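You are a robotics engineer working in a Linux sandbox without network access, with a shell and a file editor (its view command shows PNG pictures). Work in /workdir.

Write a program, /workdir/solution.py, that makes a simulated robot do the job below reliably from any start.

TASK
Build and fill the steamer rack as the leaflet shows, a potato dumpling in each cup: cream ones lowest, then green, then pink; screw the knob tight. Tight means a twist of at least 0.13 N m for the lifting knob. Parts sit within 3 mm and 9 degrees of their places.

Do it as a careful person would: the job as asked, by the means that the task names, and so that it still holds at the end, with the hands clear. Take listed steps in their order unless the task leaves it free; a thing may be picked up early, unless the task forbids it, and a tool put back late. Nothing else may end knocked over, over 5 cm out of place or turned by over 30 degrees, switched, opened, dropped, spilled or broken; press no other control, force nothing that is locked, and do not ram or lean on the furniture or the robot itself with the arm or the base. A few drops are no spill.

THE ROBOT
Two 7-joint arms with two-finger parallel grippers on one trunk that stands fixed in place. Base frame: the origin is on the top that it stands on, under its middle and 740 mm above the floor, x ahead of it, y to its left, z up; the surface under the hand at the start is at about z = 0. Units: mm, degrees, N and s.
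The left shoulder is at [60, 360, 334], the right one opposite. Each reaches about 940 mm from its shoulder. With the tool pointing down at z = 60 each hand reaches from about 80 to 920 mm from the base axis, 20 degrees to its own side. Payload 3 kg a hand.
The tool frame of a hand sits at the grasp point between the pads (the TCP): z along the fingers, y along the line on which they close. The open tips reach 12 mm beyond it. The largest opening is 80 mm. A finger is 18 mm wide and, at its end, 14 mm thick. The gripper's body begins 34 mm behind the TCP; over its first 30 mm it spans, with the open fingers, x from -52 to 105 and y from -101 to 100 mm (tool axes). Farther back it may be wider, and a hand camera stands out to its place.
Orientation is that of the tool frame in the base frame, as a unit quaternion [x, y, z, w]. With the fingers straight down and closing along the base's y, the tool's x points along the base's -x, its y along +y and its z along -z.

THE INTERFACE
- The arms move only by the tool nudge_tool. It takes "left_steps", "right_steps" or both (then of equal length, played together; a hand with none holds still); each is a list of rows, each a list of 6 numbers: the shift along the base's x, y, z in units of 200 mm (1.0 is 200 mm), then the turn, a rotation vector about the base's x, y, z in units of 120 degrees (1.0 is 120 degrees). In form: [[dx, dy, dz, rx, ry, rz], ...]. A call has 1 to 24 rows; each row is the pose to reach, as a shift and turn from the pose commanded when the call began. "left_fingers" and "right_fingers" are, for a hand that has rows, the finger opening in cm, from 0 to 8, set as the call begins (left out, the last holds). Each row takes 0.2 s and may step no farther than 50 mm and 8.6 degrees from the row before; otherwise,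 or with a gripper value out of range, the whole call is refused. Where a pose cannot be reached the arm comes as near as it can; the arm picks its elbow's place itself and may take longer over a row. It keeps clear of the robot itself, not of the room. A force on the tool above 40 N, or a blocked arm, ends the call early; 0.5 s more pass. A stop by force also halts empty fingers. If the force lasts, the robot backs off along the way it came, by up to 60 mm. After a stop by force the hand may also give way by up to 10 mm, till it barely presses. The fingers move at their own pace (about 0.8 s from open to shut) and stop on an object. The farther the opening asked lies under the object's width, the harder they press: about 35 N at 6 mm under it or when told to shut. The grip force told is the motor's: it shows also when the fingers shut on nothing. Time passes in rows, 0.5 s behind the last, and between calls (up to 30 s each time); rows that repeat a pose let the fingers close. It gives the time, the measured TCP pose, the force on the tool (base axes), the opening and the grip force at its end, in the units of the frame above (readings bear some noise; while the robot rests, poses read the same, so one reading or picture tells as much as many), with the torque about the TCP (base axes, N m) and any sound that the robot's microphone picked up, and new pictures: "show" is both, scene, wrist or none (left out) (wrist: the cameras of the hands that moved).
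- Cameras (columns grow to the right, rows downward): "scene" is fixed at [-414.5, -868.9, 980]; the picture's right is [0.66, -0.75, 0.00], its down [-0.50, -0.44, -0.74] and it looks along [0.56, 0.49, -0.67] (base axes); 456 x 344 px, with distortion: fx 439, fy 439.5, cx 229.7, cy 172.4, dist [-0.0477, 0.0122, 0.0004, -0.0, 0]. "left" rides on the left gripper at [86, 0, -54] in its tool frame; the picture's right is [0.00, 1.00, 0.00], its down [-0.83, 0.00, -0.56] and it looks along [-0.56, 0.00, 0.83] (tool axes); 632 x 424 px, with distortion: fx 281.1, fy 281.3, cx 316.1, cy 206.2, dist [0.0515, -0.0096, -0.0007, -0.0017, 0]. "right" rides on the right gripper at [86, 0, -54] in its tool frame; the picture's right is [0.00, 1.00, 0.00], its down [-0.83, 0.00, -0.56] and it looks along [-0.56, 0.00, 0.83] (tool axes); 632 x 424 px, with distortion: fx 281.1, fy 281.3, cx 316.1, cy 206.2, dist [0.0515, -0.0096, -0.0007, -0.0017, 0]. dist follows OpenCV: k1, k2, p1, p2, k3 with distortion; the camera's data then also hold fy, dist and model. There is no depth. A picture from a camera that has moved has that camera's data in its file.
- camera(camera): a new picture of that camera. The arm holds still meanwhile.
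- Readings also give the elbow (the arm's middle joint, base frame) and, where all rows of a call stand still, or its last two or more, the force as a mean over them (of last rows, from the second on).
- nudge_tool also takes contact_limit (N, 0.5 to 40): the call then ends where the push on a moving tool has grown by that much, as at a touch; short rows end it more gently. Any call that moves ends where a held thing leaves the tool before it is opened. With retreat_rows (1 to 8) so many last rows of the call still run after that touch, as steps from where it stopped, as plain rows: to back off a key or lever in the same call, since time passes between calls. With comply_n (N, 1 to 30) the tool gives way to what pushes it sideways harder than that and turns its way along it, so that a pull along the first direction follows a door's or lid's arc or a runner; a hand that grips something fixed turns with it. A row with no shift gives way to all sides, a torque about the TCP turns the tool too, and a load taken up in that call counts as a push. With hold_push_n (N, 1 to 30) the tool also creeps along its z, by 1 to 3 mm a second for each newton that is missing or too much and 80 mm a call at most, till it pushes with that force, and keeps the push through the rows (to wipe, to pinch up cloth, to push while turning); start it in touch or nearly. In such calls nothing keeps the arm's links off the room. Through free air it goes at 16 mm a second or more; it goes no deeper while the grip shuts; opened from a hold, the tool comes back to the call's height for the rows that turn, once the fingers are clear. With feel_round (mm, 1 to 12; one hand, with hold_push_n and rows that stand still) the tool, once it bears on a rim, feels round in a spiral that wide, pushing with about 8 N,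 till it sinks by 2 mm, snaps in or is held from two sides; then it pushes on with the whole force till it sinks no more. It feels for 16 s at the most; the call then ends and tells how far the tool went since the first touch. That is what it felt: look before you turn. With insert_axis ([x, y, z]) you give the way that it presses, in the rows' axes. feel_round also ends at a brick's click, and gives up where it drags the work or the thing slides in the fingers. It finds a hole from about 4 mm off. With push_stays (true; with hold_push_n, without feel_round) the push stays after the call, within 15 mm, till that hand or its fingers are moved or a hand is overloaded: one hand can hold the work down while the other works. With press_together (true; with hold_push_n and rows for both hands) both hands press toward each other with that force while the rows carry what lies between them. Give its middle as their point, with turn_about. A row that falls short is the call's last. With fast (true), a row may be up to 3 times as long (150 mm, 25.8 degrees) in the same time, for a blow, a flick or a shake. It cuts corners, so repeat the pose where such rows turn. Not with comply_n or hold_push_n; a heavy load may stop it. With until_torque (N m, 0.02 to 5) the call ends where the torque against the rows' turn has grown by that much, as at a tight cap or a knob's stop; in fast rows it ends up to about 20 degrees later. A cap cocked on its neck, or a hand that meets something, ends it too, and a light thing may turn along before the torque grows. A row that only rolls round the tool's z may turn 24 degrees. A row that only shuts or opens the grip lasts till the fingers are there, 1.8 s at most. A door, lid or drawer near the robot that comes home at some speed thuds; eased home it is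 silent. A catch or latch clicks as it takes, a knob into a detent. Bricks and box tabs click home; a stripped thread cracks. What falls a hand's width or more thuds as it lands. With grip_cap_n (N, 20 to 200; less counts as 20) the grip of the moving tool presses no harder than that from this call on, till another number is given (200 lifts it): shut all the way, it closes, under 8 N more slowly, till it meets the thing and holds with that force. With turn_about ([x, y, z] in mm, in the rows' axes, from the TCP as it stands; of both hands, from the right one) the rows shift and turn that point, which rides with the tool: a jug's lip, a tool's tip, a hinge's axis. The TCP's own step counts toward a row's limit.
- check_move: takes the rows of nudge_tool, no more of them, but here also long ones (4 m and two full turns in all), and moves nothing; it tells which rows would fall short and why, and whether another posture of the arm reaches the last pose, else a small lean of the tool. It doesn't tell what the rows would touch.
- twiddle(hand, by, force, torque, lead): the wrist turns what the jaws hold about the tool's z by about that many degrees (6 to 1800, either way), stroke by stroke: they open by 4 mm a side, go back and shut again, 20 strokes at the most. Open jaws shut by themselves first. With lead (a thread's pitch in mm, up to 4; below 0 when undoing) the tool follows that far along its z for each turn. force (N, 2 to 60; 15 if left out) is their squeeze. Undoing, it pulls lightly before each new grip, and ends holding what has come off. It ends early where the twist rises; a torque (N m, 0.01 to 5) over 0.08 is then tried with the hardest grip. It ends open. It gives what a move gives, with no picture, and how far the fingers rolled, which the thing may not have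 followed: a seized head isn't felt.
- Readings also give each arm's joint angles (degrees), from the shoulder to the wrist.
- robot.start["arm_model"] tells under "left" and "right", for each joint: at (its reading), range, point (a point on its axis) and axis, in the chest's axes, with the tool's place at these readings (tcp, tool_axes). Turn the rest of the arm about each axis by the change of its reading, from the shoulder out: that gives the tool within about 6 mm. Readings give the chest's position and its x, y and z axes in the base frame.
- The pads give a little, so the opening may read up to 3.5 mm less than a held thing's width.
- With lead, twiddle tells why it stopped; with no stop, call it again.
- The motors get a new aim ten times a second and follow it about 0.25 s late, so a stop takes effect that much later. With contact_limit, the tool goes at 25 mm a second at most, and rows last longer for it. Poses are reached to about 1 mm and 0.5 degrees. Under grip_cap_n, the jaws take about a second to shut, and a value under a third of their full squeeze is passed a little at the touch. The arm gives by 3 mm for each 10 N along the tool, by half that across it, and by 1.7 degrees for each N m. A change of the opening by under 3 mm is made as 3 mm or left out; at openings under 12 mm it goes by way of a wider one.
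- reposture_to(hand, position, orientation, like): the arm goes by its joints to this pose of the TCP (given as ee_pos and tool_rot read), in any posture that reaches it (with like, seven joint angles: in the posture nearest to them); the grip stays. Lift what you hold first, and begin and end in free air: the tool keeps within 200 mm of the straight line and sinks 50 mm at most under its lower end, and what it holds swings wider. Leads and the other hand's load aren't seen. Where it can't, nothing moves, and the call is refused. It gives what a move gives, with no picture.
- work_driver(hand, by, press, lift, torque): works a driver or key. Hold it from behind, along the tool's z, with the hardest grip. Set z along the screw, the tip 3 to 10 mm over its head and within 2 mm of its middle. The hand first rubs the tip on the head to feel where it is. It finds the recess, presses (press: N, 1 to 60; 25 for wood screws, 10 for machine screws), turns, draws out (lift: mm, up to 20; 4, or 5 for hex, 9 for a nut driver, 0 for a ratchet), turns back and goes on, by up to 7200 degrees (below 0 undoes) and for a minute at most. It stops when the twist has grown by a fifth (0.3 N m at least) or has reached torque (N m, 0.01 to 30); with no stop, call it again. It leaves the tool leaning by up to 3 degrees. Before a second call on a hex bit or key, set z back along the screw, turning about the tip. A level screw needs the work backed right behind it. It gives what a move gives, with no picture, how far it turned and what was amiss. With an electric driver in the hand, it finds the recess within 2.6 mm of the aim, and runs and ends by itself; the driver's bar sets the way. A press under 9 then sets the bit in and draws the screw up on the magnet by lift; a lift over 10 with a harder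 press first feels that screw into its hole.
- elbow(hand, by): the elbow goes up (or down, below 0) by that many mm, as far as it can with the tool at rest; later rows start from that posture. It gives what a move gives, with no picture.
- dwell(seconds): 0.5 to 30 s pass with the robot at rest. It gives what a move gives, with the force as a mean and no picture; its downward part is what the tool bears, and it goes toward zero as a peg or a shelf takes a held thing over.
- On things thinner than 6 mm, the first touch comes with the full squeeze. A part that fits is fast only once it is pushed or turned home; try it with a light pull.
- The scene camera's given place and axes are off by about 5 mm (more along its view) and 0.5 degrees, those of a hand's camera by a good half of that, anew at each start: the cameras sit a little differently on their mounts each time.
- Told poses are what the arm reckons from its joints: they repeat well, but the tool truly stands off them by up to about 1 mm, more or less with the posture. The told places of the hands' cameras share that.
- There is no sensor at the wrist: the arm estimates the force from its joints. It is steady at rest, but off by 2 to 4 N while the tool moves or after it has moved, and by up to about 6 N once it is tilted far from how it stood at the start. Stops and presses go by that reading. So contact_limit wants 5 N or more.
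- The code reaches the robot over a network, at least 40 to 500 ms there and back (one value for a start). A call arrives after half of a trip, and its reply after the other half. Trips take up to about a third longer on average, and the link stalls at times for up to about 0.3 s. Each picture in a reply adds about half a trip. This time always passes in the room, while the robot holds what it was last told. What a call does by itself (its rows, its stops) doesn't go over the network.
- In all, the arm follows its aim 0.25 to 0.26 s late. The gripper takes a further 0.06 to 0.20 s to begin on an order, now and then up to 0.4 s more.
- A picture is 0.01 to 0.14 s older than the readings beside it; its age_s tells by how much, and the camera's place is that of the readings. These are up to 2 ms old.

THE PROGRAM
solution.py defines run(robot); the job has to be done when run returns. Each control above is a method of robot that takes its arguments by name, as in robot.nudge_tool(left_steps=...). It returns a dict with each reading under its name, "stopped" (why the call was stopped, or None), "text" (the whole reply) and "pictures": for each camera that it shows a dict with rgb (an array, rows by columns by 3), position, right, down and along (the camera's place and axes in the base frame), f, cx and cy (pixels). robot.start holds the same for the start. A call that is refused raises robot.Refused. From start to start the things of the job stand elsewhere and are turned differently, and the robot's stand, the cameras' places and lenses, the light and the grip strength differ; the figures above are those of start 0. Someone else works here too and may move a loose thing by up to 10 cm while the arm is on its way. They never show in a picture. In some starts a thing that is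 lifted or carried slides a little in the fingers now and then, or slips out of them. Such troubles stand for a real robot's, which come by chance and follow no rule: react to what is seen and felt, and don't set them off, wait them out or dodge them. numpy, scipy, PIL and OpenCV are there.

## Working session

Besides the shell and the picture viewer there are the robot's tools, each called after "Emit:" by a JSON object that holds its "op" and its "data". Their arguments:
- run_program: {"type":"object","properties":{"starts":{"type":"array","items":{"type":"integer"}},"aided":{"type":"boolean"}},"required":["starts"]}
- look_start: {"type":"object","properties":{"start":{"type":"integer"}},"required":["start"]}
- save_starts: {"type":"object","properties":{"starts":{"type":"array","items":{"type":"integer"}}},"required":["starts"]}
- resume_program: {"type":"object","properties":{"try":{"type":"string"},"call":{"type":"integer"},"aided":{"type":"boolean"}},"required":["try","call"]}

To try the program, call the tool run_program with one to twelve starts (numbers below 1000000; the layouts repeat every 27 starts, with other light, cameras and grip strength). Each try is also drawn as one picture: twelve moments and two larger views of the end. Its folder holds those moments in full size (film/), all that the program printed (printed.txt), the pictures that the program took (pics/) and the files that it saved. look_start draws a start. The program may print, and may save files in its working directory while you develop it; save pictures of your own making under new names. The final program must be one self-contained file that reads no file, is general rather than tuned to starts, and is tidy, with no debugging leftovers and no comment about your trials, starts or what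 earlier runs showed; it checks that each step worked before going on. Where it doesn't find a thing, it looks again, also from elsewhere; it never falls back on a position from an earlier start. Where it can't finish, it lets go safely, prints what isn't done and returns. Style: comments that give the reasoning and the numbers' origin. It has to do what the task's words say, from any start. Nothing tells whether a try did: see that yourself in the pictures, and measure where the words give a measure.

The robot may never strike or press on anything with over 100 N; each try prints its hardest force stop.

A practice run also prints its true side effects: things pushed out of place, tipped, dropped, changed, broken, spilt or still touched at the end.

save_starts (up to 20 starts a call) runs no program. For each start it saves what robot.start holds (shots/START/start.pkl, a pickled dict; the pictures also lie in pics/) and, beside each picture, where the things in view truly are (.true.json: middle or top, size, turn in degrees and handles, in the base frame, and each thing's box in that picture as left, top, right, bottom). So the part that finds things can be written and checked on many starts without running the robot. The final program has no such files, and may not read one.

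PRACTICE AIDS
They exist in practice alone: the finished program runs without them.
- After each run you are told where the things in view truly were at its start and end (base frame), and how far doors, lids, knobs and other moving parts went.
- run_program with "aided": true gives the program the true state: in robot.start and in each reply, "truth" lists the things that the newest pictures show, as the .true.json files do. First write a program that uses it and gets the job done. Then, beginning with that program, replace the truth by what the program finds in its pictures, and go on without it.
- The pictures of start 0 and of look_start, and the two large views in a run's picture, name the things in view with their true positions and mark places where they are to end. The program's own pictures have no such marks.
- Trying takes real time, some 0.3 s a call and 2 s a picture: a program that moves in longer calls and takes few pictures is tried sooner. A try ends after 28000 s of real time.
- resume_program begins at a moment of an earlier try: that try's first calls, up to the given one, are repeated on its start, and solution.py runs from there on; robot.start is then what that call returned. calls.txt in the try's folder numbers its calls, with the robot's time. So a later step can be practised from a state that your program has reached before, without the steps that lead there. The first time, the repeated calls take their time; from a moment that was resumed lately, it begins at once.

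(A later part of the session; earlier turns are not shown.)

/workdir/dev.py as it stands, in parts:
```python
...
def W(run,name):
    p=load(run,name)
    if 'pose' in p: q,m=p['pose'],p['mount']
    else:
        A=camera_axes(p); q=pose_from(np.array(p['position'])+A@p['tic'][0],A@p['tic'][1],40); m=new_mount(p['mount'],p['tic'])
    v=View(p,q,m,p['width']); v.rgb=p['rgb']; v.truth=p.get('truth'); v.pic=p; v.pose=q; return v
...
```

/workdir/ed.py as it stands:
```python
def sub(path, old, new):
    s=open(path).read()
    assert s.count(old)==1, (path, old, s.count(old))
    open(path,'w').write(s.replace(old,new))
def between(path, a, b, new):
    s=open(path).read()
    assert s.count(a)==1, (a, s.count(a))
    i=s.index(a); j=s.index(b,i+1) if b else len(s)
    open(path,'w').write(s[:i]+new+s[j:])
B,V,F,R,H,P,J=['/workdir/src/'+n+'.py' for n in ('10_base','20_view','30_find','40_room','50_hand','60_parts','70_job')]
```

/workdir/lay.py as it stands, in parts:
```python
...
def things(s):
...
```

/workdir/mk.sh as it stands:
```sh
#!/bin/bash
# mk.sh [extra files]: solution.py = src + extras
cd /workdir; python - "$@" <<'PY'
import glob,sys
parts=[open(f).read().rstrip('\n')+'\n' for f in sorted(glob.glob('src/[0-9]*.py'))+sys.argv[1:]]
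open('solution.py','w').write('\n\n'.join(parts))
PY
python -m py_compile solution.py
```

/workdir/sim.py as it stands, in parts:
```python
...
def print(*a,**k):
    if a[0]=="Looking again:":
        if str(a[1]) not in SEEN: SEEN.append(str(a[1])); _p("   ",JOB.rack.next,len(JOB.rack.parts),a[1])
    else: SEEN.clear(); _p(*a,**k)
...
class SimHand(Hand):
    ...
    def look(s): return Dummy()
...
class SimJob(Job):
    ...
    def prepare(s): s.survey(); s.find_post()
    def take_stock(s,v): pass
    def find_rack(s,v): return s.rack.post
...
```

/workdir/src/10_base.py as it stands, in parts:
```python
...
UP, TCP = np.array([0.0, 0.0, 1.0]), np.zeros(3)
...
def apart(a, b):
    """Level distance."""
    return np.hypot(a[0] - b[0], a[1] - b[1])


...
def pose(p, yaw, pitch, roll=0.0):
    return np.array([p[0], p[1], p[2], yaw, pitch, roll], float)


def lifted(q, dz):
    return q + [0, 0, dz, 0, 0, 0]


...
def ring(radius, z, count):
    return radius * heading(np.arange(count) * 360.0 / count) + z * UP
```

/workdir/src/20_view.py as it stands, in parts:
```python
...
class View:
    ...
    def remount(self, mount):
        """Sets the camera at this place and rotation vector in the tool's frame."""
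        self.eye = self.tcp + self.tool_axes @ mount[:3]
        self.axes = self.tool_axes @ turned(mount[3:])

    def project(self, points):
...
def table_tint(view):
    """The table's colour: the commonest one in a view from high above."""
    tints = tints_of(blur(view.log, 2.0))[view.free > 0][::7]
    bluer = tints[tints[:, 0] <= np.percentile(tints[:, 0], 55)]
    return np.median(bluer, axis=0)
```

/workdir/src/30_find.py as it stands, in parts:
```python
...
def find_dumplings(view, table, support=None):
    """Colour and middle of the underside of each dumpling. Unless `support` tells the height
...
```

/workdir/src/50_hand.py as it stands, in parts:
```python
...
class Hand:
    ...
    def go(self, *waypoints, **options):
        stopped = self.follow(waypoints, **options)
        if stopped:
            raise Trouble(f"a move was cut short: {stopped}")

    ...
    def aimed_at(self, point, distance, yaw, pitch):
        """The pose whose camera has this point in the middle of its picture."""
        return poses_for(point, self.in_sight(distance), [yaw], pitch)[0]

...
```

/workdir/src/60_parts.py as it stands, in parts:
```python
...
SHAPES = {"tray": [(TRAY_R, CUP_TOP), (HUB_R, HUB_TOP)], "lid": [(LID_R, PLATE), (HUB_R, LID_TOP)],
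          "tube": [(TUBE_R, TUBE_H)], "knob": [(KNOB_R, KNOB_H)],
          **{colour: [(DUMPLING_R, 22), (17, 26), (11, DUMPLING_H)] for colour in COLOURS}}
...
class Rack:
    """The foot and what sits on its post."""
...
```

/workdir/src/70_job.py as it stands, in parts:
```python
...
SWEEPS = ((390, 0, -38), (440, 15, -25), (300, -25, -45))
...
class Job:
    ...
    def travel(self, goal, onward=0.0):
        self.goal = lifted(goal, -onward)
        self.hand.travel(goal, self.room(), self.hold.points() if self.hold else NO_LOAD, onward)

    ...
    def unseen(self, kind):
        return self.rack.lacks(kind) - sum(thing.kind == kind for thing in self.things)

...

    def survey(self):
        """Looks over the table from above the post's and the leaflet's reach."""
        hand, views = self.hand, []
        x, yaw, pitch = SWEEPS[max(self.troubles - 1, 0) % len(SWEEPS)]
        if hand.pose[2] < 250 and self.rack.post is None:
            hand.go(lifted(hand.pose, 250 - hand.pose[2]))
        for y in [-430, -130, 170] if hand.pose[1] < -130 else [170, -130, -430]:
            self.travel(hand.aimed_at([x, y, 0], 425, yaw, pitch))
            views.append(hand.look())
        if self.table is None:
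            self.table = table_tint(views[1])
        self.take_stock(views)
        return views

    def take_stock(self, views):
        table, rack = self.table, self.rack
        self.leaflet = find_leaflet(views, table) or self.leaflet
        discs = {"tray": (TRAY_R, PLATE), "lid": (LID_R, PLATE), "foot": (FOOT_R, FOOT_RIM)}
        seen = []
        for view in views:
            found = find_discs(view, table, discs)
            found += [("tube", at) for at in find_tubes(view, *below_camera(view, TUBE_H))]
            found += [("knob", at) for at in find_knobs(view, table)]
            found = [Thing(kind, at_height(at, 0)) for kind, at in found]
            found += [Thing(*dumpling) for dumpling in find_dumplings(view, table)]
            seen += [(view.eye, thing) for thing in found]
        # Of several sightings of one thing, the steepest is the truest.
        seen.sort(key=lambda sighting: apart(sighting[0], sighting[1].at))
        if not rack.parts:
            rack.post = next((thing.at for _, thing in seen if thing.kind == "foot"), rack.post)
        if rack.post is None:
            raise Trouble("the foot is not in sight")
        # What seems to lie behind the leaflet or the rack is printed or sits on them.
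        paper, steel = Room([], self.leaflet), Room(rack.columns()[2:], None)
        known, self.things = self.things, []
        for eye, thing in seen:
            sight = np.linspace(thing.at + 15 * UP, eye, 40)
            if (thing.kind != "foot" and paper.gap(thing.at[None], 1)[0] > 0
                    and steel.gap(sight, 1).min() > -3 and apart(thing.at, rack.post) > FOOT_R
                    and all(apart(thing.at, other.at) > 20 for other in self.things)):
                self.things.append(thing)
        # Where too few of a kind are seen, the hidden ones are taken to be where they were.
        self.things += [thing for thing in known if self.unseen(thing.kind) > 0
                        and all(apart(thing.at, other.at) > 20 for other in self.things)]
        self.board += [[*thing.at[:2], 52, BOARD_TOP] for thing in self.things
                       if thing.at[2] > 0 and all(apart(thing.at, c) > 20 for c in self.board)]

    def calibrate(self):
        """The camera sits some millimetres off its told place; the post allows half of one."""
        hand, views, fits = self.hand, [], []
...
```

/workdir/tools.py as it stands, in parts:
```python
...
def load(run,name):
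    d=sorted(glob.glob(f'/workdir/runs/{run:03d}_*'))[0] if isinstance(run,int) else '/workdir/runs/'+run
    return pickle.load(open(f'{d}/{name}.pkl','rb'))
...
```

View /workdir/v/a.png

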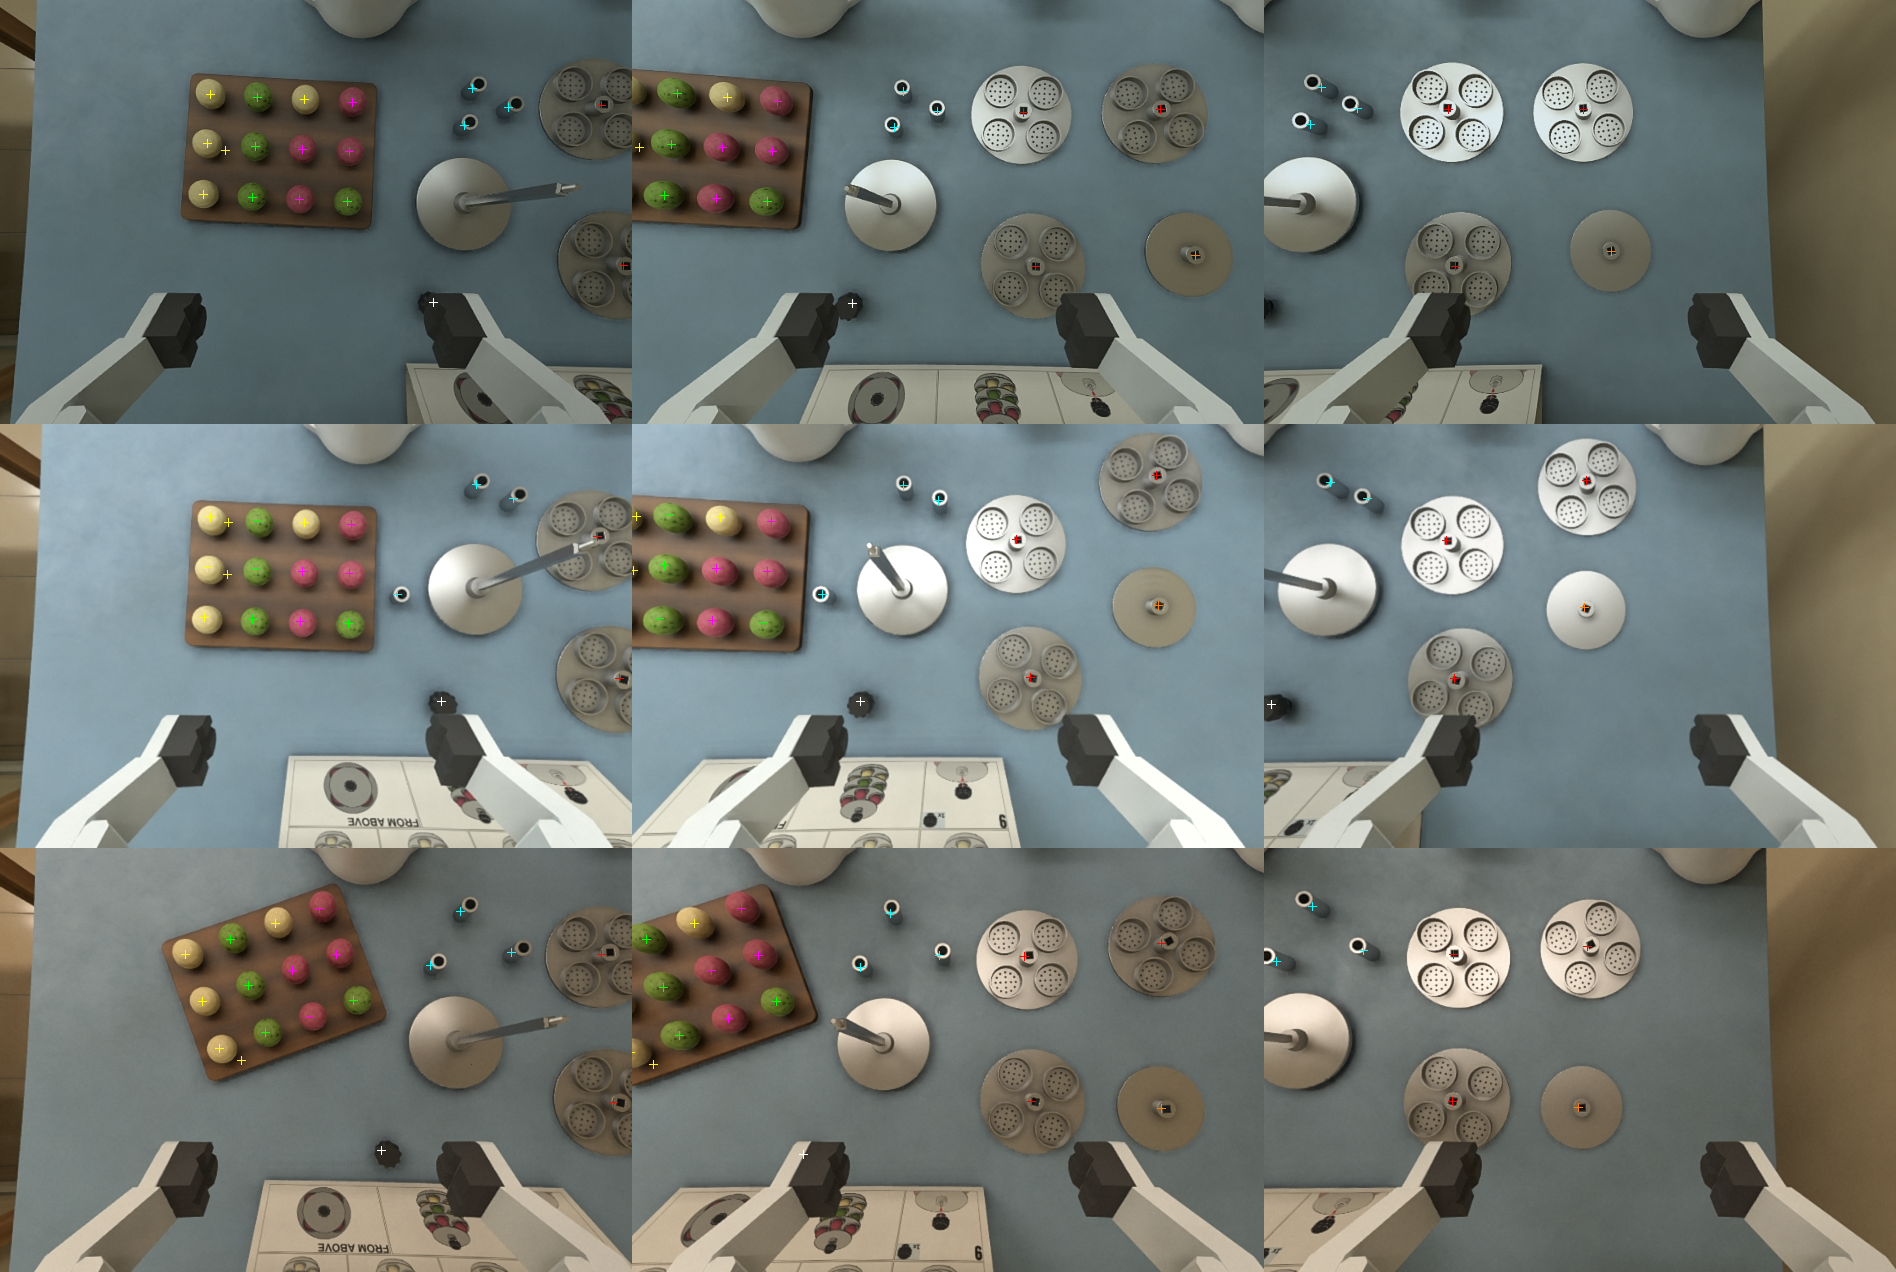

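View /workdir/v/b.png

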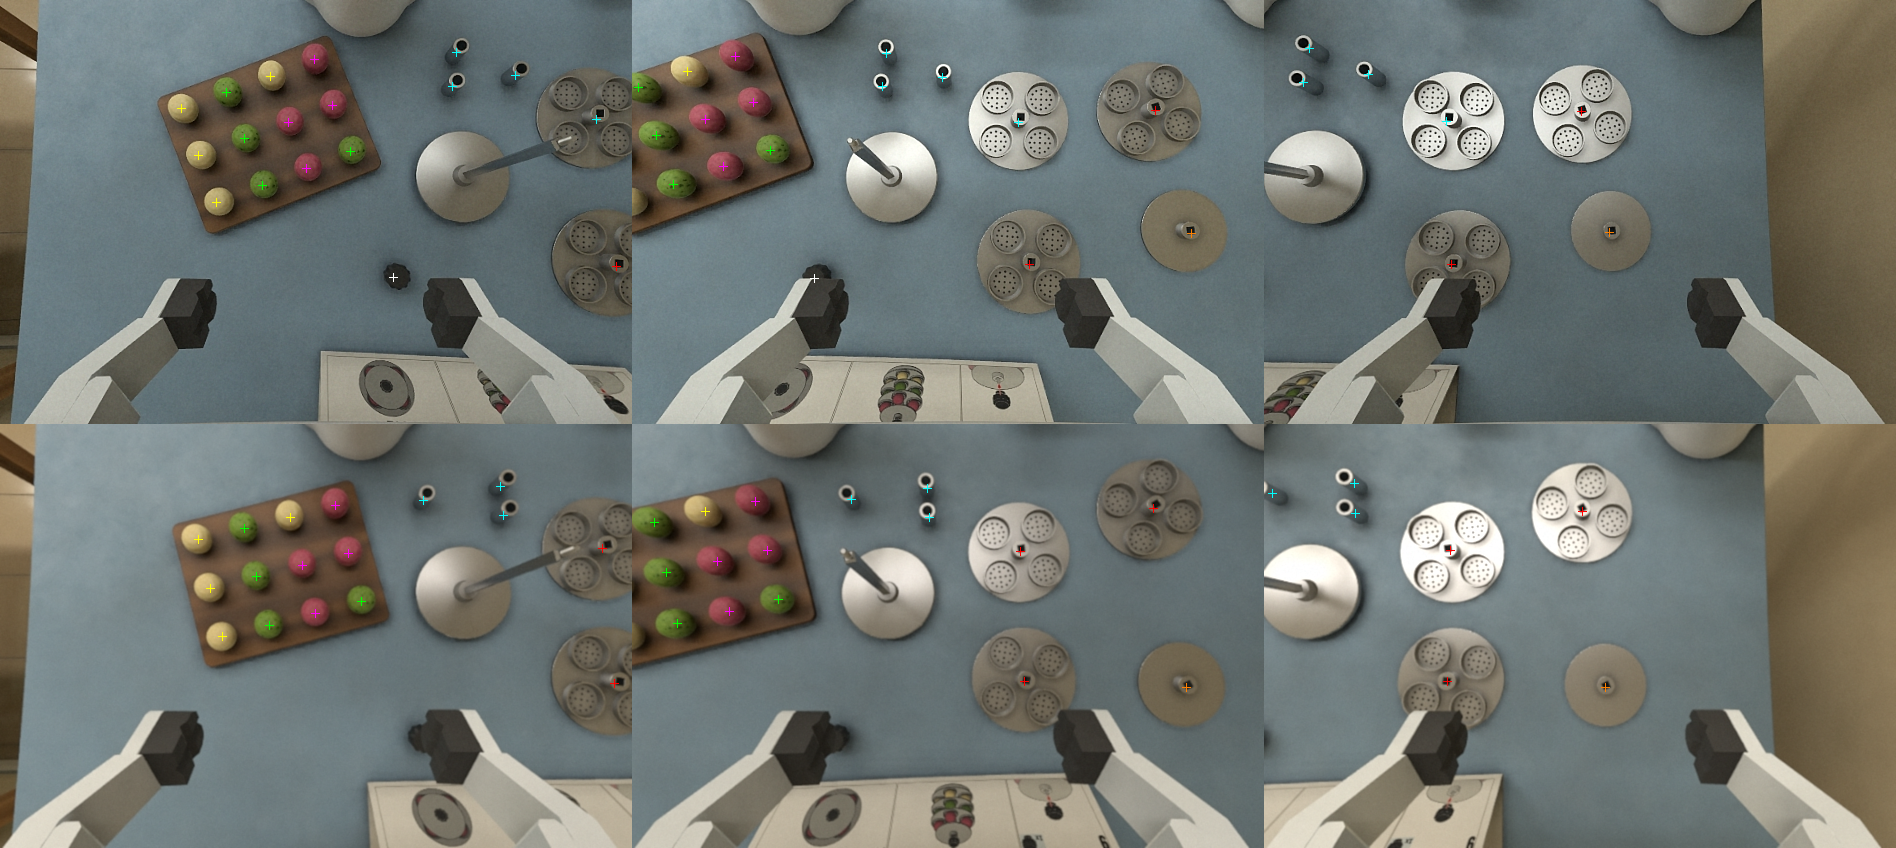

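```bash
cd /workdir && python - <<'EOF'
from ed import *
between(J,"    def survey(self):","    def take_stock",'''    def survey(self):
        """Looks over the table from above the post's and the leaflet's reach, and again
        from elsewhere while something is missing."""
        hand, views = self.hand, []
        if hand.pose[2] < 250 and self.rack.post is None:
            hand.go(lifted(hand.pose, 250 - hand.pose[2]))
        for x, yaw, pitch in np.roll(SWEEPS, -max(self.troubles - 1, 0), axis=0):
            for y in [-430, -130, 170] if hand.pose[1] < -130 else [170, -130, -430]:
                self.travel(hand.aimed_at([x, y, 0], 425, yaw, pitch))
                views.append(hand.look())
            if self.table is None:
                self.table = table_tint(views[1])
            if self.take_stock(views):
                break
        return views

''')
sub(J,'''    def take_stock(self, views):
''','''    def take_stock(self, views):
        """Notes the loose things; tells whether all that are still needed were seen."""
''')
sub(J,'''        # Of several sightings of one thing, the steepest is the truest.
        seen.sort(key=lambda sighting: apart(sighting[0], sighting[1].at))''','''        # Of several sightings of one thing, the steepest is the truest; a hub may pass for a tube.
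        seen.sort(key=lambda sighting: (sighting[1].kind == "tube", apart(sighting[0], sighting[1].at)))''')
sub(J,'''        # Where too few of a kind are seen, the hidden ones are taken to be where they were.
''','''        complete = all(self.unseen(kind) <= 0 for kind in SHAPES)
        # Where too few of a kind are seen, the hidden ones are taken to be where they were.
''')
sub(J,'''for c in self.board)]

    def calibrate''','''for c in self.board)]
        return complete

    def calibrate''')
sub('/workdir/sim.py',"def take_stock(s,v): pass","def take_stock(s,v): return True")
EOF
cat > t47.py <<'EOF'
exec(open('dev.py').read())
from collections import Counter
for f in sorted(glob.glob('runs/0[34]*/state00.pkl'))[int(sys.argv[1])::2]:
    run=f.split('/')[1]
    if not os.path.exists('runs/%s/003.pkl'%run) or run[:3] not in('032','036','041','042'): continue
    st=pickle.load(open(f,'rb'))
    job=Job.__new__(Job); job.things=[]; job.board=[]; job.rack=Rack(); job.leaflet=None
    views=[W(run,n) for n in ('001','002','003')]
    m=W(run,'007'); mount=np.r_[m.tool_axes.T@(m.eye-m.tcp),Rotation.from_matrix(m.tool_axes.T@m.axes).as_rotvec(degrees=True)]
    for v in views: v.remount(mount)
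    job.table=table_tint(views[1])
    ok=job.take_stock(views)
    d={k:job.unseen(k) for k in SHAPES if job.unseen(k)}
    if d or job.leaflet is None: print(run,ok,d,job.leaflet is None)
EOF
(python t47.py 0 & python t47.py 1; wait) 2>&1 | tail -20
```

```text
032_start58 False {'knob': 1} False
032_start73 True {'cream': -1} False
042_start101 False {'knob': 1} False
```

```bash
cd /workdir && cat > t48.py <<'EOF'
exec(open('dev.py').read())
run='032_start73'
views=[W(run,n) for n in ('001','002','003')]
table=table_tint(views[1])
for v in views:
    print([(c,a.round(),v.project(a+[0,0,14.5]).round()) for c,a in find_dumplings(v,table) if c=='cream'])
EOF
python t48.py
```

```text
[('cream', array([ 384., -564.,   10.]), array([222., 200.])), ('cream', array([ 317., -589.,   10.]), array([204., 153.])), ('cream', array([ 248., -614.,   10.]), array([187., 105.])), ('cream', array([ 200., -486.,   10.]), array([278.,  74.]))]
[('cream', array([ 201., -489.,   10.]), array([63., 75.]))]
[]
```

```bash
cd /workdir && cat > t48.py <<'EOF'
exec(open('dev.py').read())
run='032_start73'
views=[W(run,n) for n in ('001','002','003')]
m=W(run,'007'); mount=np.r_[m.tool_axes.T@(m.eye-m.tcp),Rotation.from_matrix(m.tool_axes.T@m.axes).as_rotvec(degrees=True)]
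for v in views: v.remount(mount)
table=table_tint(views[1])
for v in views:
    print([(c,a.round(),v.project(a+[0,0,14.5]).round()) for c,a in find_dumplings(v,table) if c=='cream'])
v=views[1]
for c,a in find_dumplings(v,table):
    if c=='cream': print(v.project(a+[0,0,14.5]+ring(26,0,8)).round().tolist())
EOF
python t48.py
```

```text
[('cream', array([ 385., -567.,   10.]), array([222., 200.])), ('cream', array([ 318., -592.,   10.]), array([204., 153.])), ('cream', array([ 250., -617.,   10.]), array([187., 105.])), ('cream', array([ 203., -490.,   10.]), array([278.,  74.]))]
[('cream', array([ 205., -490.,   10.]), array([63., 75.])), ('cream', array([ 402., -535.,   10.]), array([ 22., 215.]))]
[]
[[62.0, 93.0], [76.0, 88.0], [82.0, 75.0], [77.0, 62.0], [63.0, 56.0], [49.0, 61.0], [43.0, 74.0], [49.0, 87.0]]
[[20.0, 235.0], [35.0, 229.0], [42.0, 215.0], [37.0, 202.0], [23.0, 196.0], [8.0, 202.0], [1.0, 216.0], [6.0, 229.0]]
```

```bash
cd /workdir && python - <<'EOF'
from ed import *
sub(J,'''            sight = np.linspace(thing.at + 15 * UP, eye, 40)
''','''            sight = np.linspace(thing.at + 15 * UP, eye, 40)
            # One too many that lies close to another thing is that thing's reflection.
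            spacing = 20 if self.unseen(thing.kind) > 0 else 45
''')
sub(J,'''                    and all(apart(thing.at, other.at) > 20 for other in self.things)):
                self.things.append(thing)''','''                    and all(apart(thing.at, other.at) > spacing for other in self.things)):
                self.things.append(thing)''')
EOF
(python t47.py 0 & python t47.py 1; wait) 2>&1 | tail; ./mk.sh dbg.py
```

```text
042_start101 False {'knob': 1} False
032_start58 False {'knob': 1} False
```

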